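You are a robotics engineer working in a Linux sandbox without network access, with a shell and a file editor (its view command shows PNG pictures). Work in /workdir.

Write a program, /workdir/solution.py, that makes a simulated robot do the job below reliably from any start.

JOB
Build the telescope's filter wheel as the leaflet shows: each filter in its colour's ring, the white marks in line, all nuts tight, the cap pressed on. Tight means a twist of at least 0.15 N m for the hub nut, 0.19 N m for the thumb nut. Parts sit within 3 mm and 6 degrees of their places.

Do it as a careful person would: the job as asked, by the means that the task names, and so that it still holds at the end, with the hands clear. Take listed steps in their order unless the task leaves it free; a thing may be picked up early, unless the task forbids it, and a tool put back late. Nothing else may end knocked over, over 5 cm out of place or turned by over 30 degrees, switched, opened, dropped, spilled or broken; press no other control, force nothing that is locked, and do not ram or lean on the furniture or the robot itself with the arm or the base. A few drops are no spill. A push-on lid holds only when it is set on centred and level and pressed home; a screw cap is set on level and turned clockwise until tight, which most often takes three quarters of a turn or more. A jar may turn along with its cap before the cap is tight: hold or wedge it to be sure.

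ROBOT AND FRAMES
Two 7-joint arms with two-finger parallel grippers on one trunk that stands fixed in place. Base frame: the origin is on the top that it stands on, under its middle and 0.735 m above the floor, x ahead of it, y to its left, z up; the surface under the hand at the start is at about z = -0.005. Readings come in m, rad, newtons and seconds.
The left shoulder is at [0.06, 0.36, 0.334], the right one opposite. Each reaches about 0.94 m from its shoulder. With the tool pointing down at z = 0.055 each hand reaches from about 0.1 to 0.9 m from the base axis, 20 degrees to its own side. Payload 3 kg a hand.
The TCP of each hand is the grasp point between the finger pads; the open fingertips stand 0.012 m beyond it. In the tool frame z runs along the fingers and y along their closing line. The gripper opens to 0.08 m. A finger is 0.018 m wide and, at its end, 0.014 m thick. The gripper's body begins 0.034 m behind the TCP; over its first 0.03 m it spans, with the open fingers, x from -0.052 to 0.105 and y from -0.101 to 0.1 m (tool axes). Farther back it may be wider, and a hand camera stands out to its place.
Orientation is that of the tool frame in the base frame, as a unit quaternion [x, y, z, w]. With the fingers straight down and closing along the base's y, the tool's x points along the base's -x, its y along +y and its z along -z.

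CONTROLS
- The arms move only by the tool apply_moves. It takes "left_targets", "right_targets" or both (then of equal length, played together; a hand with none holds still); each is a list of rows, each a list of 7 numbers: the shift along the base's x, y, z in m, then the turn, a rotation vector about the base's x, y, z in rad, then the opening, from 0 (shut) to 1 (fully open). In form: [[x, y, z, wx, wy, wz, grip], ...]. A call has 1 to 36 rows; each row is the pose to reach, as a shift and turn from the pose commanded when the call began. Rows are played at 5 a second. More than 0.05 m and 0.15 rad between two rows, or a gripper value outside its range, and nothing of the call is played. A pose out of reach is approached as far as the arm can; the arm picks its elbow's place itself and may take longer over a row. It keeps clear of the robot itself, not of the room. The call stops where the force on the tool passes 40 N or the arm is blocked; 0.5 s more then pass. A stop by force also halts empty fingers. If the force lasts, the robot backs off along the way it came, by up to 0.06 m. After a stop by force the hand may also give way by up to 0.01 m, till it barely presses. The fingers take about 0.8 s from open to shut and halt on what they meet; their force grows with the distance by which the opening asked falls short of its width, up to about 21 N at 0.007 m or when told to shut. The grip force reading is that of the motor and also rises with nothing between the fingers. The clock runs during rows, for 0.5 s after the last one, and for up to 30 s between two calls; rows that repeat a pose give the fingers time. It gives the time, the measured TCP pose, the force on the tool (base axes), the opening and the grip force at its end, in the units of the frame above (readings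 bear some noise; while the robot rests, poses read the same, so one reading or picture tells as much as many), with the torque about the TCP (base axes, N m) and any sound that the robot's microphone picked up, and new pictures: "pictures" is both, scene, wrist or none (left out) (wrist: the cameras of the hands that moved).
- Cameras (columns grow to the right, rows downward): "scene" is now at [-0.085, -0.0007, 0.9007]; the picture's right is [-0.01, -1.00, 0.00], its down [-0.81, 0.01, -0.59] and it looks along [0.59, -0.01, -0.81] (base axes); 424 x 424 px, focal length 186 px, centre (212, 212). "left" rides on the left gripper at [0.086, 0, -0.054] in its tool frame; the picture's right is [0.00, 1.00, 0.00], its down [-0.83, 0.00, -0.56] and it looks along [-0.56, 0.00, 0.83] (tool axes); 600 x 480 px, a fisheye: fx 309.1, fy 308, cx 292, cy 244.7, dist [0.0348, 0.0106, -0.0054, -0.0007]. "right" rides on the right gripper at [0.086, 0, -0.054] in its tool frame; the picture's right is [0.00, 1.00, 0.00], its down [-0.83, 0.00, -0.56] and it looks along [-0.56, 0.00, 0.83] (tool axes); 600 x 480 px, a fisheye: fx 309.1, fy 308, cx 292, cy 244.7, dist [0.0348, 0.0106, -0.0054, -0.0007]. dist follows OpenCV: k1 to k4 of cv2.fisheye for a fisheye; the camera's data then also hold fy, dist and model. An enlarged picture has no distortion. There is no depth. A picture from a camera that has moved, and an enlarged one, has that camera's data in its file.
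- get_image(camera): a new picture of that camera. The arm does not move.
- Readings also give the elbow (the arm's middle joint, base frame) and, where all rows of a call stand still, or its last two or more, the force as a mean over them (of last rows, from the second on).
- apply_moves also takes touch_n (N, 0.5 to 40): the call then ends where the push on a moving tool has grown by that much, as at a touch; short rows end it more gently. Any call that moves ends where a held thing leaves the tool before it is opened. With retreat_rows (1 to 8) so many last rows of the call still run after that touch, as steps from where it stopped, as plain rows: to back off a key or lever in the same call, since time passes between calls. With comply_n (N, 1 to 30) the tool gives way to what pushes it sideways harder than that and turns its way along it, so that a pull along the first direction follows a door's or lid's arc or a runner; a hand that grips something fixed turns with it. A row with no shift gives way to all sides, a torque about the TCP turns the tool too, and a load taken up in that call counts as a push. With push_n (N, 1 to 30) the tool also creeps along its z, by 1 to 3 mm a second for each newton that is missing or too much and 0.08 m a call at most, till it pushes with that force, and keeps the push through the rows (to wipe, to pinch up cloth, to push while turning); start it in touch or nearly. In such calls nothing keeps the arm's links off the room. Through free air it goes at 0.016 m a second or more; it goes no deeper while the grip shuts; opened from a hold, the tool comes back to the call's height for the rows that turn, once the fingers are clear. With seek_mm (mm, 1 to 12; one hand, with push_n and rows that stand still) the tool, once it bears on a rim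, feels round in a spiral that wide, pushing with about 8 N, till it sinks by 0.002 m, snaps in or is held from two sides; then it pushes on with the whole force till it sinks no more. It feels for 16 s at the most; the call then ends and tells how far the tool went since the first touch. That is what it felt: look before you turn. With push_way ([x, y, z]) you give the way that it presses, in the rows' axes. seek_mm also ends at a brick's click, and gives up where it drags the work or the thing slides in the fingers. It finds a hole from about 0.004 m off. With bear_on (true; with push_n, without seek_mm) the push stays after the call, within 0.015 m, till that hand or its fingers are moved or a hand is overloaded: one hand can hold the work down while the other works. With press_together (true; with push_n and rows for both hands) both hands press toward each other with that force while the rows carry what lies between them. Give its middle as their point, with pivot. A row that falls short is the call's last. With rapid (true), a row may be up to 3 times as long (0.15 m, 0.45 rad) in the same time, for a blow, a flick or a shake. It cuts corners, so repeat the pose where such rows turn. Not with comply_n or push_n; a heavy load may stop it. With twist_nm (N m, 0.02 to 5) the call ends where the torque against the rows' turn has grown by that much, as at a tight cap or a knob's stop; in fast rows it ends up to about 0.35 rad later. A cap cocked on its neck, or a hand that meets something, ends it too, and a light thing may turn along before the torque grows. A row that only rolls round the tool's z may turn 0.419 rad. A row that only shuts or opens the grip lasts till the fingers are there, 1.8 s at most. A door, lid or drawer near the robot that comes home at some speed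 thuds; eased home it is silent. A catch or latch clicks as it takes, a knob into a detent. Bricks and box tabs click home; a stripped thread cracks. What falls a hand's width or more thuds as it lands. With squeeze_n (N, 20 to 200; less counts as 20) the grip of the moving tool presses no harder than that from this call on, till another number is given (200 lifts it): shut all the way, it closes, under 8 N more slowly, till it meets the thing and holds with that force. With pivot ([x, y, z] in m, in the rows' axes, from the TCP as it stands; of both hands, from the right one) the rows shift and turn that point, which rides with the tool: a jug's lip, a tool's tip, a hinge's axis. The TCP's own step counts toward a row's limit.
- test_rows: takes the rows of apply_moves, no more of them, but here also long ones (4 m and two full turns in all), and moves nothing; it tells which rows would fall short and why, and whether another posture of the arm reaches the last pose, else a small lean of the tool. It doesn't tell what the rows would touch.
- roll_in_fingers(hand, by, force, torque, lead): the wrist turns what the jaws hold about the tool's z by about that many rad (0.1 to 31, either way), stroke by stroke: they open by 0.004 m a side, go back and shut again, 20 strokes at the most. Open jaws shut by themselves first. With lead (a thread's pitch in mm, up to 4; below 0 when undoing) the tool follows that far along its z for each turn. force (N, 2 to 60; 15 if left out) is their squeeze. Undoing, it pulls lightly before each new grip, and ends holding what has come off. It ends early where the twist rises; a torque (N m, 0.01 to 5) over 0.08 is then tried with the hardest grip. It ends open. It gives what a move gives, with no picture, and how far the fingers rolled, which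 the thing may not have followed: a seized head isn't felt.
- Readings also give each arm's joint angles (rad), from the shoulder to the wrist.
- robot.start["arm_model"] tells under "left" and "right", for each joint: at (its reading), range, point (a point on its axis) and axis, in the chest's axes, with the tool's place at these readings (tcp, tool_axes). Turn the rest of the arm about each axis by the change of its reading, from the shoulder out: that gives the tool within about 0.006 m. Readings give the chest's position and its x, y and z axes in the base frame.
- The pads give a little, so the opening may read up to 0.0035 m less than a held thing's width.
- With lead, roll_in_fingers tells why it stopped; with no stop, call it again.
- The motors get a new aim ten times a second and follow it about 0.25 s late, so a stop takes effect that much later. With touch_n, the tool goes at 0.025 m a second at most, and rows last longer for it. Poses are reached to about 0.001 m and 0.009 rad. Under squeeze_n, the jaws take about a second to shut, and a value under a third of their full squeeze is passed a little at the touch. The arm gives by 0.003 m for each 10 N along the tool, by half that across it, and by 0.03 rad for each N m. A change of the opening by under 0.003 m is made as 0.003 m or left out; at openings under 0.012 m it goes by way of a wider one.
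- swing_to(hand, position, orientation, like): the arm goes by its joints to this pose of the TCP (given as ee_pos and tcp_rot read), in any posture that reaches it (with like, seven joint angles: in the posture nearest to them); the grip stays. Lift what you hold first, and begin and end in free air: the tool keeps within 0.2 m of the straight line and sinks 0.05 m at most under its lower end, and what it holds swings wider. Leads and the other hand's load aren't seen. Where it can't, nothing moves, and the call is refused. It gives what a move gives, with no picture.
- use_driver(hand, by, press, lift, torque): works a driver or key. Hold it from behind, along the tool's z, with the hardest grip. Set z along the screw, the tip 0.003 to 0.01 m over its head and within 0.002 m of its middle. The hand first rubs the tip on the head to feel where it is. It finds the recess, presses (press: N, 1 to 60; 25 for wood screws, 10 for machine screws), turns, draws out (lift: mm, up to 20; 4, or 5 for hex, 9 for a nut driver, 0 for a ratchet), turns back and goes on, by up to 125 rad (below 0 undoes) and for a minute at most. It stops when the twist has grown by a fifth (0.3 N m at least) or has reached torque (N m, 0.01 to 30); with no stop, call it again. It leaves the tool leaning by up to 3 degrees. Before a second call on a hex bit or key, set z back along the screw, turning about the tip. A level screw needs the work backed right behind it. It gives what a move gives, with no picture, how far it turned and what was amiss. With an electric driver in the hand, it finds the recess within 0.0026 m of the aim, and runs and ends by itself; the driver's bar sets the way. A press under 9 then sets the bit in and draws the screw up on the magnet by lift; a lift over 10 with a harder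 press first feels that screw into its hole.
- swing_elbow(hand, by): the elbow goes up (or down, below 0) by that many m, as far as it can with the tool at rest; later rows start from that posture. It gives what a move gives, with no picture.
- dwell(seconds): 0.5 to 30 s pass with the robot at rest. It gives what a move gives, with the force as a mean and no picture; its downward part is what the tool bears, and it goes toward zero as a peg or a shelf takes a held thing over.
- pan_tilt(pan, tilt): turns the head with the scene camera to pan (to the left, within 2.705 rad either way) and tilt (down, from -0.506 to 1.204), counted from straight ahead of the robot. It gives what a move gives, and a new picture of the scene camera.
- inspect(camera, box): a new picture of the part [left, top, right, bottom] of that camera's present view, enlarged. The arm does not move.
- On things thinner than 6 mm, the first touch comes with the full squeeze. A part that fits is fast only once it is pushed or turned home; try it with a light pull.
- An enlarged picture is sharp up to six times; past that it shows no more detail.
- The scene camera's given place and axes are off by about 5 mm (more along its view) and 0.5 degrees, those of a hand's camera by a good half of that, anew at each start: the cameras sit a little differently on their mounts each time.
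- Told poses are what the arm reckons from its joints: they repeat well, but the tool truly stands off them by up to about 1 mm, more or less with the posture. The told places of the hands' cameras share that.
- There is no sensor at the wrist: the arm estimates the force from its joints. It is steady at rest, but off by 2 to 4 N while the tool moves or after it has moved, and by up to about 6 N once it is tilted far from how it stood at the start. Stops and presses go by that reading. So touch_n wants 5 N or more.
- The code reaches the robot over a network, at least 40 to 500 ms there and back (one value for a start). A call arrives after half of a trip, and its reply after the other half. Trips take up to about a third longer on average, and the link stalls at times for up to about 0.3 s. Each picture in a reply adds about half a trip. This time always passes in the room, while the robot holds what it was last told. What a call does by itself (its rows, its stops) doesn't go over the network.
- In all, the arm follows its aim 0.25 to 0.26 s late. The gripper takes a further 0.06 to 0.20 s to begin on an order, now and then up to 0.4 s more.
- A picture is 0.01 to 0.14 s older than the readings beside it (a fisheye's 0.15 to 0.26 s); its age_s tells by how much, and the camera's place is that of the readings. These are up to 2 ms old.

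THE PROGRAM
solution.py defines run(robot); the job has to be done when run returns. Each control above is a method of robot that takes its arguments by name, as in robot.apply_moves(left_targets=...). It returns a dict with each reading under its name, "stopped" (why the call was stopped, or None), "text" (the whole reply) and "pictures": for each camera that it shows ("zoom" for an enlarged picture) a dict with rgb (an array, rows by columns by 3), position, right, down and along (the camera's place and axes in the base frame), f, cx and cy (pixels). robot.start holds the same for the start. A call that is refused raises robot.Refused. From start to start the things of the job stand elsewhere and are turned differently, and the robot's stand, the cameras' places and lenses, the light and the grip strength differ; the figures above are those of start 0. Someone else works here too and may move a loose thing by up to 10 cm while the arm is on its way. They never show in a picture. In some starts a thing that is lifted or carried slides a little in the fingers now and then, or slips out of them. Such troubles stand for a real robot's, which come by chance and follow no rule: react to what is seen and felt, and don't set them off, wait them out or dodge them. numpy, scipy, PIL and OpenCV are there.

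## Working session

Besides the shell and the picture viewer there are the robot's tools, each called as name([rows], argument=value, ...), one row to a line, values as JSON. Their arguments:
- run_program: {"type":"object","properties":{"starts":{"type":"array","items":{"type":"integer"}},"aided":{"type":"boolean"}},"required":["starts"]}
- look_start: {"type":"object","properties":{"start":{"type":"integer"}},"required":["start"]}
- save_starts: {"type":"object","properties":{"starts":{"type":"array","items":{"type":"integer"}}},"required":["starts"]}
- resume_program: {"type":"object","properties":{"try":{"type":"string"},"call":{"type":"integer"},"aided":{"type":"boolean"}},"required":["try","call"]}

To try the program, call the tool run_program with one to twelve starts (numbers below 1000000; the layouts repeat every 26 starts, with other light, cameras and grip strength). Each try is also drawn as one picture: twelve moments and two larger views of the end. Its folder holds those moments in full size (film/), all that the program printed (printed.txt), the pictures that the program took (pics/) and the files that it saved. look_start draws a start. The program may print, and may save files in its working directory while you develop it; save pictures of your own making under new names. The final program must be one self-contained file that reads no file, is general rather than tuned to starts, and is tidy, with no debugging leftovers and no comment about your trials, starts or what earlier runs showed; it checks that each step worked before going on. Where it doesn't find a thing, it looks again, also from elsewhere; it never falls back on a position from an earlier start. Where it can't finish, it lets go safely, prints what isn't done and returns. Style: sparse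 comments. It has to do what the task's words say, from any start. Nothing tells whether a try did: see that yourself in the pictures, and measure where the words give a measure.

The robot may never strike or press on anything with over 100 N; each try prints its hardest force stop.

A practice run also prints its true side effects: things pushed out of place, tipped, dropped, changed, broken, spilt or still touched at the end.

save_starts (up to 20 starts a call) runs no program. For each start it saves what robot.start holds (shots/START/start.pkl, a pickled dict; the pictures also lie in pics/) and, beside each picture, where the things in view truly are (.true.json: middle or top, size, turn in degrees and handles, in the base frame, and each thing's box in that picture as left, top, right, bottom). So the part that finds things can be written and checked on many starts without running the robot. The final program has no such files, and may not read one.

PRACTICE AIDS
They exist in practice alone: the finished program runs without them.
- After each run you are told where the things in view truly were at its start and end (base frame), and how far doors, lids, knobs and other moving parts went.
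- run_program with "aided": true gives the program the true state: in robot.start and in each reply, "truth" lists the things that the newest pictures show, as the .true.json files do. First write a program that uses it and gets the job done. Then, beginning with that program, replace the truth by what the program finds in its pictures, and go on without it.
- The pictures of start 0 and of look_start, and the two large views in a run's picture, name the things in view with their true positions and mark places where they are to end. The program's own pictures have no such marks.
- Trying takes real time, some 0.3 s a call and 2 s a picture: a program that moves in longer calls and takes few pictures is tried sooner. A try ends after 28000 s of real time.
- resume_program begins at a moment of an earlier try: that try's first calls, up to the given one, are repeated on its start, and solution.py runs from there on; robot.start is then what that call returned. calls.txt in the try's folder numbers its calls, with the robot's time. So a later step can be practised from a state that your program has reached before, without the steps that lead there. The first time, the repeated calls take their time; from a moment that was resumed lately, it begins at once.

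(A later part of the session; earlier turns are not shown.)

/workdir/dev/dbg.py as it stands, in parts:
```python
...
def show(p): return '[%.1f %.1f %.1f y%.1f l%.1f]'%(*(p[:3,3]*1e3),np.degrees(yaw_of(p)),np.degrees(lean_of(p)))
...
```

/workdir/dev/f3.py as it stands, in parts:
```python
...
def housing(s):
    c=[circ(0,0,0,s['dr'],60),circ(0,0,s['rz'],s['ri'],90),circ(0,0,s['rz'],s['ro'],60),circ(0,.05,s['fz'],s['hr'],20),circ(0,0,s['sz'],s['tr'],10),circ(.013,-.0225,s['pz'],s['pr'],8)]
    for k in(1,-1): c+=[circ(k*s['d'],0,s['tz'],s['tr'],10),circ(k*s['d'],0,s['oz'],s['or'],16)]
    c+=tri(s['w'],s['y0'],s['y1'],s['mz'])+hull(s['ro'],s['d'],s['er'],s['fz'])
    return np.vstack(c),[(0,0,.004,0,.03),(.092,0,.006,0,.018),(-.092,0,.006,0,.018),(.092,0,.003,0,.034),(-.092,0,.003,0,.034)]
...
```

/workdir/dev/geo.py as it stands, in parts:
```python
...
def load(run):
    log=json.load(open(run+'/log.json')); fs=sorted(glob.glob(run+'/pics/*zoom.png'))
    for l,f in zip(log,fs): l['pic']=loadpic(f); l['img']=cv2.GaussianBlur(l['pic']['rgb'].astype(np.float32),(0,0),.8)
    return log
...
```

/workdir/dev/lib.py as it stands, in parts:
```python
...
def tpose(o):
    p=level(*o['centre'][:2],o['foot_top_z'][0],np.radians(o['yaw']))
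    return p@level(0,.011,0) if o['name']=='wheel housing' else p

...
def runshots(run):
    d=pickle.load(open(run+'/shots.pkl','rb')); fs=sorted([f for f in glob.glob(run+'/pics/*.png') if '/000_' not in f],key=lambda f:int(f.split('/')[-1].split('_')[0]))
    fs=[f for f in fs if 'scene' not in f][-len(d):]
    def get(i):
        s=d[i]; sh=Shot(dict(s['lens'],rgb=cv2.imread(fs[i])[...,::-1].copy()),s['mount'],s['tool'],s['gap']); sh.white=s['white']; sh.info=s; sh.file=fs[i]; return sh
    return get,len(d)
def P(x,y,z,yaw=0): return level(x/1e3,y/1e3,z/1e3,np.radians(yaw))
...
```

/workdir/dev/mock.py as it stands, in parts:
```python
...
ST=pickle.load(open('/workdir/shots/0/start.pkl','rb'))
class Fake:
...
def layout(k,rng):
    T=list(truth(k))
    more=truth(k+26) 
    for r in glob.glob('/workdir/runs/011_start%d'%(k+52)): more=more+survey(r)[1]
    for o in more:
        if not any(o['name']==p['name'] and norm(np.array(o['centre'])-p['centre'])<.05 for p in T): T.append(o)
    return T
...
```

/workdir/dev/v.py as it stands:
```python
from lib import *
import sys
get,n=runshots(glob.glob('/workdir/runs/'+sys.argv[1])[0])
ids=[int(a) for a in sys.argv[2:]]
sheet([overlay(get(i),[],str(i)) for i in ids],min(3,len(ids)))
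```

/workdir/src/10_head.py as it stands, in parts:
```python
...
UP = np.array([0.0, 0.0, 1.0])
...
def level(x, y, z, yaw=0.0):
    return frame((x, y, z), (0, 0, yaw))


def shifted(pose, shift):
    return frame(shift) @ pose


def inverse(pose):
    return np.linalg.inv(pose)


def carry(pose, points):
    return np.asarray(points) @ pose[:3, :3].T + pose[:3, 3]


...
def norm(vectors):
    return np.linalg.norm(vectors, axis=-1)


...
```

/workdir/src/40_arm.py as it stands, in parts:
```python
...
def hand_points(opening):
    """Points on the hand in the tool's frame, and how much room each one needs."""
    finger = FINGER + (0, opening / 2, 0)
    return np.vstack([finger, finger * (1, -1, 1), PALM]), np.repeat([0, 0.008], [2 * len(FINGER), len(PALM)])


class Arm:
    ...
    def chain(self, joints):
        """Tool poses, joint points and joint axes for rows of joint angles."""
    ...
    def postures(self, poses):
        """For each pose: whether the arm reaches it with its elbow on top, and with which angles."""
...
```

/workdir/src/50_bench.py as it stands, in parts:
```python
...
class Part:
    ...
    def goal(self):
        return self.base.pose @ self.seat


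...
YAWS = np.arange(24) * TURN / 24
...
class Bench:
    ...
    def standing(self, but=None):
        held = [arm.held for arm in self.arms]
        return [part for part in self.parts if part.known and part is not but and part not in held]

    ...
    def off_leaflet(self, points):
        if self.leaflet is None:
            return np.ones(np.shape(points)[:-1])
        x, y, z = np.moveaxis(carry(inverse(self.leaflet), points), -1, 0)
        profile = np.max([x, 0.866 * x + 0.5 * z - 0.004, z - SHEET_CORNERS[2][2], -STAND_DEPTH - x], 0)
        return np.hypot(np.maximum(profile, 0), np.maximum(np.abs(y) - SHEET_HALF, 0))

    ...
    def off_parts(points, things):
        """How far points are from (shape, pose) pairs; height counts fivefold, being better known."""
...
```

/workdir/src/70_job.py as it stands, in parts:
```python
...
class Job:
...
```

```bash
cd /workdir && cat > dev/moved.py <<'E'
import pickle,sys,glob,numpy as np
for r in sorted(glob.glob('/workdir/runs/'+sys.argv[1])):
    last={}
    for i,s in enumerate(pickle.load(open(r+'/shots.pkl','rb'))):
        for o in s['truth']:
            if o['name'] in sys.argv[2:]:
                c=(o['centre'],o['yaw'])
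                if o['name'] in last and np.linalg.norm(np.subtract(c[0],last[o['name']][0][0]))>.0015: print(r[-8:],o['name'],last[o['name']],'->',c,s['call'],'pic',i)
                last[o['name']]=(c,s['call'])
E
python3 dev/moved.py '013_*' leaflet;  awk '$1>=345 && $1<=412' runs/013_start90/log.txt | grep -v "< match\|0.005 =\|< measure\|check_hold" | cut -c1-150
```

```text
_start90 leaflet (([0.349, 0.256, 0.129], 87.0), 346) -> ([0.339, 0.257, 0.129], 88.0) 364 pic 89
 345  598.1    > sits right red filter
 346  598.1    < sits  = True
 346  598.1  > search (..)
 346  598.1  > fit_part yellow filter
 346  598.1   > bring_within_reach yellow filter (0 0.15 0.3)
 346  598.1    > take left yellow filter [-2.0 0.5 22.9 y-15.0 l137.0]
 347  603.8     # r  [ 528.1 -441.7  318.5] q7 -0.23 F 0.4 0.6 0.1 Mz -0.26 gap 36.8 
 348  605.0     # r  [ 519.7 -470.3  329.6] q7 -0.18 F 0.1 0.1 0.3 Mz -0.12 gap 36.8 
 349  609.7     # l  [755.7 152.1 170. ] q7 -1.29 F -2.4 2.8 0.2 Mz -0.24 gap 36.5 
 350  612.5     # l  [866.4   2.2  94. ] q7 -2.32 F 1.2 1.9 1.6 Mz -0.07 gap 36.5 
 351  613.6     # l  [866.4   2.1  94. ] q7 -2.32 F 1.0 1.9 1.9 Mz -0.07 gap 43.5 
 351  613.6     > measure left yellow filter
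 354  614.8     > review left pic88
 355  616.9     # l  [866.8   3.2  50.3] q7 -2.35 F 0.5 1.5 2.0 Mz -0.18 gap 43.5 
 356  619.0     # l  touch_n=9 [869.4   3.8  27.4] q7 -2.41 F 0.8 1.6 0.4 Mz -0.1 gap 43.5  the left forearm leant on something, up to 25 N
 357  620.5     # l  [870.    4.2  28. ] q7 -2.42 F 0.3 1.4 1.4 Mz -0.08 gap 0.0  the left forearm leant on something, up to 29 N
 358  621.6     # l  [866.6   3.6  30.4] q7 -2.39 F 3.3 2.9 0.3 Mz -0.26 gap 0.0  the left forearm leant on something, up to 28 N
 358  621.6      !! SETBACK the yellow filter is not in the fingers
 359  622.9  # l  [866.6   3.6  30.3] q7 -2.39 F 3.3 3.0 0.4 Mz -0.27 gap 6.1 
 360  624.6  # l  [866.4   3.7  90.6] q7 -2.33 F 0.3 2.9 -0.3 Mz -0.12 gap 6.1 
 360  624.6  > search (..)
 361  629.5   # l  [649.7 109.9 266.1] q7 -0.38 F 0.5 -2.2 -5.4 Mz -0.12 gap 0.0 
 362  631.9   # l  [569.4 150.5 329.8] q7 0.34 F 1.1 -2.1 -4.9 Mz -0.21 gap 0.0 
 364  633.1   > review left pic89
 364  633.1   > discover_large left pic89
 364  633.1   > discover_small left pic89 (..)
 365  635.7   # l  [699.7 169.9 270.8] q7 0.29 F -1.8 0.7 -2.9 Mz 0.16 gap 0.0 
 367  636.9   > review left pic90
 367  636.9   > discover_large left pic90
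 367  636.9   > discover_small left pic90 (..)
 368  636.9    < colour_of pic91 FILTER [867.1 3.6 -3.7 y0.0 l0.0] = yellow
 368  636.9  > fit_part yellow filter
 368  636.9   > bring_within_reach yellow filter (0 0.15 0.3)
 368  636.9    > take left yellow filter [-2.0 0.5 22.9 y-15.0 l137.0]
 369  643.2     # l  [734.1 105.5 221.6] q7 -1.13 F -0.8 3.0 -1.8 Mz -0.06 gap 0.0 
 370  647.9     # l  [865.6   4.3 120.8] q7 -2.34 F -1.1 3.1 2.7 Mz -0.25 gap 0.0 
 371  649.0     # l  [865.    3.7  94.2] q7 -2.33 F 1.4 2.3 0.6 Mz -0.11 gap 0.0 
 372  650.5     # l  [865.1   3.9  94.1] q7 -2.33 F 1.4 2.2 0.6 Mz -0.11 gap 43.8 
 372  650.5     > measure left yellow filter
 375  651.7     > review left pic93
 376  653.8     # l  [865.9   3.7  49.4] q7 -2.36 F 0.4 2.4 2.2 Mz -0.07 gap 43.8 
 377  655.9     # l  touch_n=9 [867.5   3.5  25.2] q7 -2.42 F 0.4 2.4 1.7 Mz -0.09 gap 43.8  the left forearm leant on something, up to 18 N
 378  657.5     # l  [867.1   4.   23.8] q7 -2.43 F 0.3 1.5 6.7 Mz 0.02 gap 30.2  the left forearm leant on something, up to 21 N
 379  658.8     # l  [865.3   4.   30.5] q7 -2.40 F 2.1 2.6 2.3 Mz -0.21 gap 30.2  the left forearm leant on something, up to 12 N
 381  660.0      < fit (pic94) FILTER [865.8 3.9 3.2 y-0.1 l0.4] (..) 0.002 = ([865.4 3.4 2.6 y-0.1 l0.4] 0.8984)
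 381  660.0    > set_down left <generator object Job.bring_wi
 382  663.9     # l  [758.6  79.2  94.8] q7 -1.08 F 0.1 1.6 0.4 Mz 0.0 gap 30.2 
 383  667.2     # l  touch_n=9 [759.8  79.6  35.2] q7 -1.04 F -1.5 2.1 0.3 Mz -0.14 gap 30.2 
 385  668.4      < fit (pic95) FILTER [760.6 79.4 7.3 y74.9 l0.2] (..) 0.002 = ([759.9 79.3 7.0 y74.9 l1.0] 0.8898)
 386  670.5      # l  touch_n=7 [760.9  79.1  23.9] q7 -1.06 F -2.6 4.1 5.1 Mz -0.12 gap 30.4 
 386  670.5     < feel_down [760.3 79.9 26.8 y59.4 l136.9] 0.006 = -0.002904
 387  672.0     # l  [760.8  79.1  23.8] q7 -1.05 F -1.1 3.1 -0.8 Mz -0.13 gap 36.5 
 388  673.9     # l  [760.3  79.5  81.3] q7 -1.10 F -0.1 3.4 -2.6 Mz -0.19 gap 36.5 
 388  673.9   < bring_within_reach  = (left [0.0 0.0 20.0 y45.0 l180.0])
 388  673.9   > take left yellow filter [0.0 0.0 20.0 y45.0 l180.0]
 389  677.6    # l  [759.6  80.3  89.4] q7 -0.55 F -0.5 0.1 -1.4 Mz -0.01 gap 36.5 
 390  678.8    # l  [759.5  80.3  89.4] q7 -0.56 F -1.0 0.4 -0.9 Mz -0.02 gap 44.4 
 390  678.8    > measure left yellow filter
 393  680.0    > review left pic97
 394  682.1    # l  [760.2  79.1  44.8] q7 -0.55 F 0.1 1.0 -0.8 Mz -0.03 gap 44.4 
 395  684.0    # l  touch_n=9 [759.9  79.9  14.2] q7 -0.56 F -0.6 0.0 0.7 Mz 0.07 gap 44.4 
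 396  685.8    # l  [760.8  79.5  14.2] q7 -0.55 F -0.2 0.6 -0.4 Mz 0.03 gap 30.7 
 397  687.1    # l  [760.5  79.5  26.2] q7 -0.55 F -0.7 1.1 -3.1 Mz -0.03 gap 30.7 
 399  688.3     < fit (pic98) FILTER [760.5 79.4 8.1 y75.0 l0.0] (..) 0.002 = ([761.3 78.5 7.8 y75.0 l0.2] 0.9851)
 399  688.3   > insert left yellow filter
 399  688.3    !! SETBACK the yellow filter can't be fitted as it is held
 399  688.3  > set_down left (..)
 400  690.4   # l  [759.3  80.9  83.4] q7 -0.79 F 1.1 0.6 -2.2 Mz -0.01 gap 30.7 
 401  693.6   # l  touch_n=9 [759.6  81.9  24.5] q7 -0.79 F -0.2 0.9 -0.6 Mz 0.03 gap 30.7 
 403  694.8    < fit (pic99) FILTER [760.1 80.8 6.3 y60.4 l0.1] (..) 0.002 = ([760.0 80.9 6.0 y60.4 l0.0] 0.9701)
 404  696.9    # l  touch_n=7 [759.6  81.2  14.2] q7 -0.80 F 0.0 1.2 4.4 Mz -0.01 gap 30.7 
 404  696.9   < feel_down [759.5 81.0 16.8 y104.7 l179.5] 0.006 = -0.002638
 405  698.4   # l  [759.5  81.2  14.1] q7 -0.80 F 0.4 0.0 -0.9 Mz 0.01 gap 36.5 
 406  700.3   # l  [759.3  81.1  69.9] q7 -0.80 F 1.3 2.2 -2.2 Mz -0.01 gap 36.5 
 406  700.3  > search (..)
 406  700.3  > fit_part yellow filter
 406  700.3   > bring_within_reach yellow filter (0 0.15 0.3)
 406  700.3   < bring_within_reach  = (left [0.0 0.0 20.0 y60.0 l180.0])
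 406  700.3   > take left yellow filter [0.0 0.0 20.0 y60.0 l180.0]
 407  701.9    # l  [760.1  80.1  92.6] q7 -0.56 F -0.2 -0.3 -2.6 Mz -0.02 gap 36.5 
 408  703.0    # l  [760.1  80.2  92.5] q7 -0.56 F -0.4 0.0 -2.6 Mz -0.01 gap 43.5 
 408  703.0    > measure left yellow filter
 411  704.2    > review left pic101
 412  706.4    # l  [760.4  80.1  47.2] q7 -0.55 F -0.5 0.3 -0.8 Mz -0.02 gap 43.5 
```

```bash
cd /workdir/dev && awk '$1>=413 && $1<=432' ../runs/013_start90/log.txt | grep -E "look_at|feel_down|WHEEL|fit \(" | cut -c1-150; grep -E "find_leaflet" ../runs/013_start90/log.txt; python3 - <<'E'
from mock import *
job=Job(Fake()); b=job.bench; arm=b.arms[0]
T=layout(12,None); L=[o for o in T if o['name']=='leaflet']; b.leaflet=tpose(L[0])@level(0,-.0965,0,-np.pi/2); print(show(b.leaflet))
get,n=runshots('/workdir/runs/013_start90')
t=get(88).tool
for dz in (0,-.044,-.06,-.067):
    ok,j=arm.postures([shifted(t,dz*UP)]); tools,piv,ax=arm.chain(j)
    print(ok,j[0],piv[0,3],piv[0,5],[round(float(b.off_leaflet(piv[0,3]+a*ax[0,3])),3) for a in(-.09,0,.09)],[round(float(b.off_leaflet(piv[0,3]+a*(piv[0,5]-piv[0,3]))),3) for a in(.1,.2,.4)])
print(ST['arm_model']['left']['point'])
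E
```

```text
 417  712.6     < fit (pic102) FILTER [760.1 80.6 8.3 y60.0 l0.0] (..) 0.002 = ([760.6 79.8 8.0 y60.0 l0.3] 0.9706)
 417  712.6    > look_at_stack left [707.8 146.0 84.6 y47.5 l179.4]
 421  718.8      < match pic103 WHEEL [657.4 143.2 11.0 y92.5 l0.0] = ([654.5 142.0 10.6 y96.0 l0.0] 0.8514)
 422  718.8     < fit (pic104) FILTER [707.5 145.8 64.0 y-12.5 l0.1] (..) 0.002 = ([707.8 145.5 64.1 y-12.5 l0.4] 0.8741)
 425  722.5     < fit (pic105) FILTER [704.6 147.4 21.7 y-8.9 l0.2] (..) 0.002 = ([704.3 147.8 21.7 y-8.9 l0.2] 0.9627)
 427  725.7    < feel_down [704.8 147.7 30.8 y51.0 l179.3] = -0.0006369
 431  730.4     < match pic106 WHEEL [654.5 142.0 10.6 y96.0 l0.0] = ([654.7 142.2 10.7 y96.1 l0.1] 0.8644)
   6    9.5    < find_leaflet pic0 -0.005 = ([445.3 256.7 1.7 y-2.9 l0.0] 0.9812)
  10   20.4    < find_leaflet pic1 -0.005 = ([449.5 247.0 -5.6 y-3.7 l0.0] 0.9794)
[445.37 250.95 -7.00] yaw -3.00 lean 0.00
[ True] [ 0.3943  1.2371  0.      0.9778 -0.4849  0.2028 -2.5688] [0.3606 0.2351 0.3596] [0.6898 0.0981 0.1949] [0.102, 0.107, 0.133] [0.128, 0.148, 0.19]
[ True] [ 0.3938  1.3687  0.      0.8489 -0.4895  0.2003 -2.5644] [0.3612 0.235  0.3166] [0.6901 0.0983 0.151 ] [0.06, 0.086, 0.112] [0.106, 0.127, 0.169]
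[ True] [ 0.3953  1.4276  0.      0.7821 -0.4761  0.2077 -2.5771] [0.3595 0.2352 0.2974] [0.6894 0.0976 0.1346] [0.048, 0.075, 0.101] [0.096, 0.117, 0.159]
[ True] [ 0.3964  1.4569  0.      0.7468 -0.4662  0.2135 -2.5866] [0.3582 0.2353 0.288 ] [0.6889 0.097  0.1273] [0.043, 0.069, 0.095] [0.09, 0.111, 0.154]
[[0.06, 0.36, 0.0], [0.06, 0.36, 0.0], [0.0457, 0.3621, 0.3157], [0.1256, 0.3421, 0.3195], [0.464, 0.2582, 0.1386], [0.464, 0.2582, 0.1386], [0.5495, 0.2371, 0.0317]]
```

```bash
cd /workdir && ls runs/013_start90/film; awk '$1>=305 && $1<=345' runs/013_start92/log.txt | grep -v "< match.*\(CAP\|NUT\)\|0.005 =\|< measure\|check_hold\|discover\|review" | cut -c1-150
```

```text
00_0s.png
01_50s.png
02_98s.png
03_140s.png
04_223s.png
05_352s.png
06_549s.png
07_716s.png
08_887s.png
09_1045s.png
10_1288s.png
11_1560s.png
 305  543.9    < sits  = True
 305  543.9  > search (..)
 305  543.9  > fit_part blue filter
 305  543.9   > bring_within_reach blue filter (0 0.15 0.3)
 305  543.9    > take right blue filter [1.2 -1.2 23.0 y135.0 l145.6]
 306  549.3     # r  [377.8 -98.3 102.3] q7 0.28 F 0.0 2.3 -0.5 Mz 0.02 gap 32.8 
 307  552.0     # r  [ 289.4 -207.2   97.2] q7 0.41 F 0.2 1.4 0.6 Mz -0.09 gap 32.8 
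 308  553.0     # r  [ 289.4 -207.3   97.2] q7 0.41 F 0.5 1.6 1.0 Mz -0.01 gap 43.6 
 308  553.0     > measure right blue filter
 310  554.2      < match pic58 FILTER [288.3 -206.1 -1.0 y-0.0 l0.0] = ([288.8 -205.9 -1.1 y-0.0 l0.0] 0.8521)
 311  554.2      < match pic59 FILTER [288.8 -205.9 -1.1 y-0.0 l0.0] = ([288.9 -205.8 -1.1 y0.0 l0.0] 0.8383)
 312  556.2     # r  [ 289.8 -207.5   51.8] q7 0.26 F -0.1 1.6 1.0 Mz 0.06 gap 43.6 
 313  558.1     # r  touch_n=9 [ 290.1 -207.    22.2] q7 0.16 F 0.1 4.0 0.5 Mz 0.19 gap 43.6 
 314  559.3     # r  [ 290.  -207.    22.2] q7 0.16 F 0.1 3.9 0.6 Mz 0.18 gap 30.8 
 315  560.4     # r  [ 289.9 -207.4   33.5] q7 0.20 F -0.7 0.5 -0.6 Mz 0.04 gap 30.8 
 317  561.5      < fit (pic60) FILTER [288.6 -206.0 11.0 y-0.0 l0.0] (..) 0.002 = ([288.4 -206.2 10.7 y-0.0 l0.5] 0.8788)
 317  561.5    > set_down right <generator object Job.bring_wi
 318  565.6     # r  [ 304.5 -204.6  341.2] q7 1.12 F -1.1 1.0 1.3 Mz -0.08 gap 0.0 STOP  the held thing left the tool; the commanded pose  heard: thu
 318  565.6     !! SETBACK the arm was stopped on its way
 318  565.6  !! SETBACK the blue filter is not in the fingers
 318  565.6  > search (..)
 319  569.5   # r  [ 344.7 -178.8  242.9] q7 -0.04 F -1.1 0.7 -0.7 Mz 0.11 gap 0.0 
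 321  570.6    < match pic61 FILTER [406.7 -221.4 -1.1 y0.0 l0.0] = ([407.8 -221.3 -1.1 y0.0 l0.0] 0.5679)
 321  570.6    < match pic61 FILTER [467.8 -301.8 -1.1 y-0.0 l0.0] = ([467.5 -302.0 -1.1 y0.0 l0.0] 0.8165)
 321  570.6    < match pic61 FILTER [648.6 -257.8 -1.1 y-0.0 l0.0] = ([648.2 -258.0 -1.1 y0.0 l0.0] 0.6242)
 322  570.6    < match pic62 FILTER [258.8 -267.4 -1.0 y0.0 l0.0] = ([258.1 -268.1 -1.0 y0.0 l0.0] 0.6177)
 322  570.6    < colour_of pic62 FILTER [258.1 -268.1 -1.0 y0.0 l0.0] = blue
 322  570.6  > fit_part blue filter
 322  570.6   > bring_within_reach blue filter (0 0.15 0.3)
 322  570.6    > take right blue filter [1.6 0.4 23.0 y-165.0 l145.6]
 323  573.8     # r  [ 259.2 -267.6   97.5] q7 0.04 F -1.2 2.0 -0.2 Mz 0.08 gap 0.0 
 324  575.1     # r  [ 259.2 -267.6   97.4] q7 0.04 F 0.7 2.1 -0.5 Mz -0.01 gap 43.6 
 324  575.1     > measure right blue filter
 326  576.2      < match pic63 FILTER [258.1 -268.1 -1.0 y0.0 l0.0] = ([258.1 -268.0 -1.0 y0.0 l0.0] 0.6162)
 327  576.2      < match pic64 FILTER [258.1 -268.0 -1.0 y0.0 l0.0] = ([258.0 -268.0 -1.1 y-0.0 l0.0] 0.6174)
 328  578.2     # r  [ 259.1 -267.7   51.3] q7 0.05 F -0.8 0.6 0.2 Mz -0.18 gap 43.6 
 329  580.1     # r  touch_n=9 [ 260.  -267.5   22.2] q7 0.05 F -1.1 1.3 1.2 Mz -0.01 gap 43.6 
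 330  581.3     # r  [ 260.1 -267.5   22. ] q7 0.05 F 0.2 2.7 2.2 Mz -0.05 gap 30.4 
 331  582.6     # r  [ 259.5 -267.5   33.5] q7 0.05 F 0.3 1.5 -0.8 Mz -0.14 gap 30.4 
 333  583.7      < fit (pic65) FILTER [257.6 -268.0 10.3 y0.1 l0.1] (..) 0.002 = ([259.2 -267.5 10.1 y0.0 l4.9] 0.5878)
 333  583.7    > set_down right <generator object Job.bring_wi
 334  586.5     # r  [ 322.5 -259.5  102.1] q7 -0.05 F -0.2 0.4 1.2 Mz 0.0 gap 30.4 
 335  589.8     # r  touch_n=9 [ 322.2 -258.7   42.1] q7 -0.02 F -0.3 3.8 0.3 Mz -0.02 gap 30.4 
 337  591.0      < fit (pic66) FILTER [320.2 -260.0 9.3 y15.0 l0.3] (..) 0.002 = ([319.6 -259.5 9.2 y15.0 l0.3] 0.6061)
 338  593.2      # r  touch_n=7 [ 325.  -257.6   26. ] q7 0.03 F -0.9 0.0 -0.7 Mz -0.16 gap 30.4 
 338  593.2     < feel_down [325.0 -257.1 32.1 y-151.2 l135.3] 0.006 = -0.006064
 339  594.7     # r  [ 325.1 -257.6   26. ] q7 0.03 F 0.2 -0.4 0.9 Mz -0.22 gap 36.8 
 340  596.6     # r  [ 324.6 -257.1   86.5] q7 -0.01 F -0.4 2.1 0.2 Mz -0.01 gap 36.8 
 340  596.6   < bring_within_reach  = (right [0.8 0.4 22.1 y-150.0 l162.8])
 340  596.6   > take right blue filter [0.8 0.4 22.1 y-150.0 l162.8]
 341  598.9    # r  [ 320.6 -259.2   96.1] q7 -0.23 F -0.6 3.7 0.4 Mz -0.11 gap 36.8 
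 342  600.0    # r  [ 320.7 -259.2   96.1] q7 -0.23 F -0.6 3.8 0.4 Mz -0.11 gap 43.6 
 342  600.0    > measure right blue filter
 344  601.1     < match pic67 FILTER [320.0 -260.0 -1.0 y15.0 l0.0] = ([320.5 -261.9 -1.0 y15.0 l0.0] 0.5171)
 344  601.1     > lose blue filter
 344  601.1      !! SETBACK the blue filter is not where it was
 344  601.1  > search (..)
 345  603.9   # r  [ 365.3 -244.4  242.9] q7 -0.03 F -0.6 2.8 -0.5 Mz -0.08 gap 0.0 
```

```bash
cd /workdir/dev && python3 v.py 013_start92 58 62 63 64 65 67; awk '$1>=308 && $1<=320' ../runs/013_start89/log.txt | grep -v "< match.*\(CAP\|NUT\)\|0.005 =\|< measure\|check_hold\|discover\|review" | cut -c1-170
```

```text
 308  559.6    # r  touch_n=9 [ 451.7 -281.7   18.9] q7 -0.58 F 0.6 -0.2 1.5 Mz 0.05 gap 43.7 
 309  560.9    # r  [ 451.6 -281.5   19.1] q7 -0.59 F -1.4 -0.4 1.5 Mz 0.1 gap 30.4 
 310  562.4    # r  [ 451.9 -281.8   31.3] q7 -0.61 F -0.9 -0.8 -0.5 Mz -0.01 gap 30.4 
 312  563.6     < fit (pic72) FILTER [451.5 -282.1 11.2 y-0.0 l0.0] (..) 0.002 = ([451.6 -281.3 11.3 y-0.0 l0.6] 0.771)
 312  563.6   > insert right purple filter
 312  563.6    > look_at_stack right [509.0 -67.4 87.1 y-87.0 l179.7]
 313  566.2     # r  [ 486.3 -151.4   87.1] q7 -0.72 F -0.5 -1.5 1.9 Mz 0.01 gap 0.0 STOP  the held thing left the tool; the commanded pose 
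 313  566.2     !! SETBACK the arm was stopped on its way
 313  566.2  !! SETBACK the purple filter is not in the fingers
 313  566.2  > search (..)
 314  569.4   # r  [ 529.3 -130.9  242.9] q7 0.07 F -1.3 -0.2 0.3 Mz -0.03 gap 0.0 
 316  570.7    < match pic73 FILTER [399.0 -189.1 -0.6 y-0.0 l0.0] = ([398.8 -189.3 -0.6 y-0.0 l0.0] 0.7054)
 316  570.7    < match pic73 FILTER [646.9 -317.0 -0.6 y-0.0 l0.0] = ([646.5 -317.0 -0.6 y0.0 l0.0] 0.6773)
 316  570.7    < match pic73 FILTER [443.9 -432.6 -0.6 y-0.0 l0.0] = ([444.1 -430.8 -0.6 y0.0 l0.0] 0.6308)
 316  570.7    < match pic73 COVER [490.8 219.1 0.3 y172.2 l0.0] = ([491.5 220.0 0.5 y171.9 l0.0] 0.7041)
 317  570.7    < match pic74 FILTER [474.0 -204.8 -0.6 y0.0 l0.0] = ([473.9 -204.7 -0.6 y0.0 l0.0] 0.8067)
 317  570.7    < colour_of pic74 FILTER [473.9 -204.7 -0.6 y0.0 l0.0] = purple
 317  570.7  > fit_part purple filter
 317  570.7   > bring_within_reach purple filter (0 0.15 0.3)
 317  570.7   < bring_within_reach  = (right [-0.0 -0.0 20.0 y-120.0 l180.0])
 317  570.7   > take right purple filter [-0.0 -0.0 20.0 y-120.0 l180.0]
 318  575.0    # r  [ 473.4 -204.4   94.8] q7 -0.56 F -0.3 -0.2 0.8 Mz 0.07 gap 0.0 
 319  576.4    # r  [ 473.6 -204.3   95. ] q7 -0.56 F -0.2 -0.1 0.8 Mz 0.07 gap 43.9 
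 319  576.4    > measure right purple filter
```

View /workdir/dev/m.png

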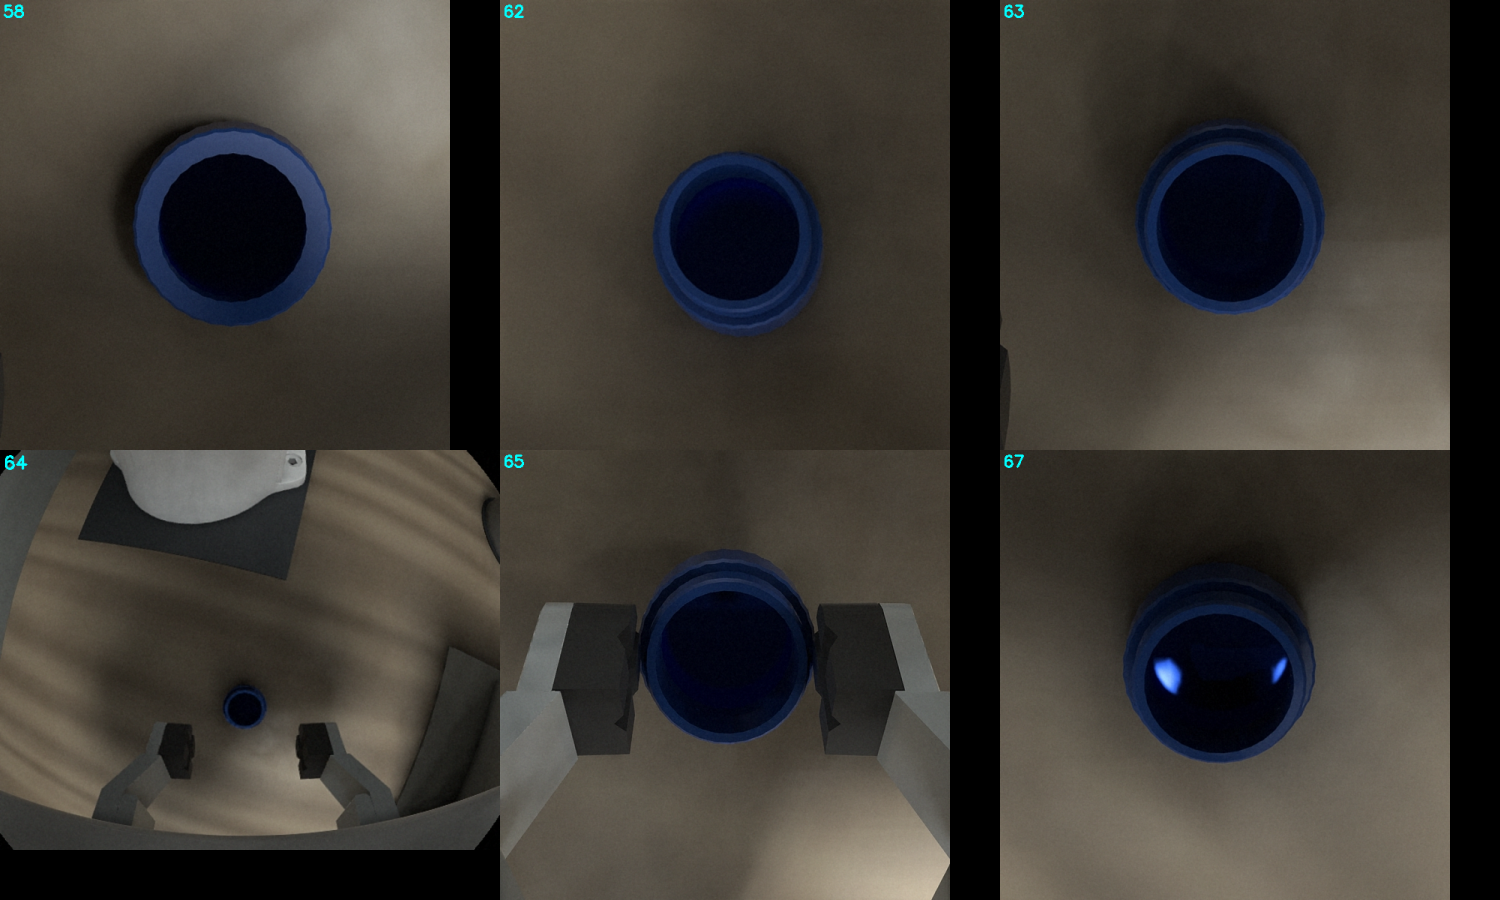

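```bash
cd /workdir/dev && python3 - <<'E'
from mock import *
job=Job(Fake()); b=job.bench; arm=b.arms[0]
T=layout(12,None); L=[o for o in T if o['name']=='leaflet']; b.leaflet=tpose(L[0])@level(0,-.0965,0,-np.pi/2)
get,n=runshots('/workdir/runs/013_start90')
b.housing.pose=P(657.4,143.2,-3,92.5); b.housing.known=True
for p in b.parts[1:7]: p.pose=p.goal; p.known=p.seated=True
p=b.parts[7]; arm.held=p; arm.hold=inverse(get(98).tool)@P(761.3,78.5,7.8,75); arm.gap=.0307
tools=[p.goal@level(0,0,0,y)@inverse(arm.hold) for y in YAWS]
pts=np.array([carry(t,hand_points(.0357)[0]) for t in tools])
for q in b.standing(): print(q.name.ljust(14),np.round(1e3*np.minimum(.02,b.off_parts(pts,[(q.shape,q.pose)]).min(1))).astype(int))
E
```

```text
housing        [1 1 1 1 1 1 1 1 1 1 1 1 1 1 1 1 1 1 1 1 1 1 1 1]
wheel          [1 1 1 1 1 1 1 1 1 1 1 1 1 1 1 1 1 1 1 1 1 1 1 1]
hub nut        [12 20 20 20 20 20 12  6  4  5  4  8 15 20 20 20 20 20 15  8  4  5  3  5]
blue filter    [20 20 20 20 20 20 20 20 20 20 20 20 20 20 20 20 20 20 20 20 20 20 20 20]
purple filter  [20 20 20 20 20 20 20 20 20 20 20 20 20 20 20 20 20 20 20 20 20 20 20 20]
black filter   [20 20 20 20 20 20 20 20 20 20 20 20 20 20 20 20 20 20 20 20 20 20 20 20]
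red filter     [ 1  2  0  2  9 17 20 20 20 17  9  3  1  2  1  5 12 19 20 20 20 20 12  5]
```

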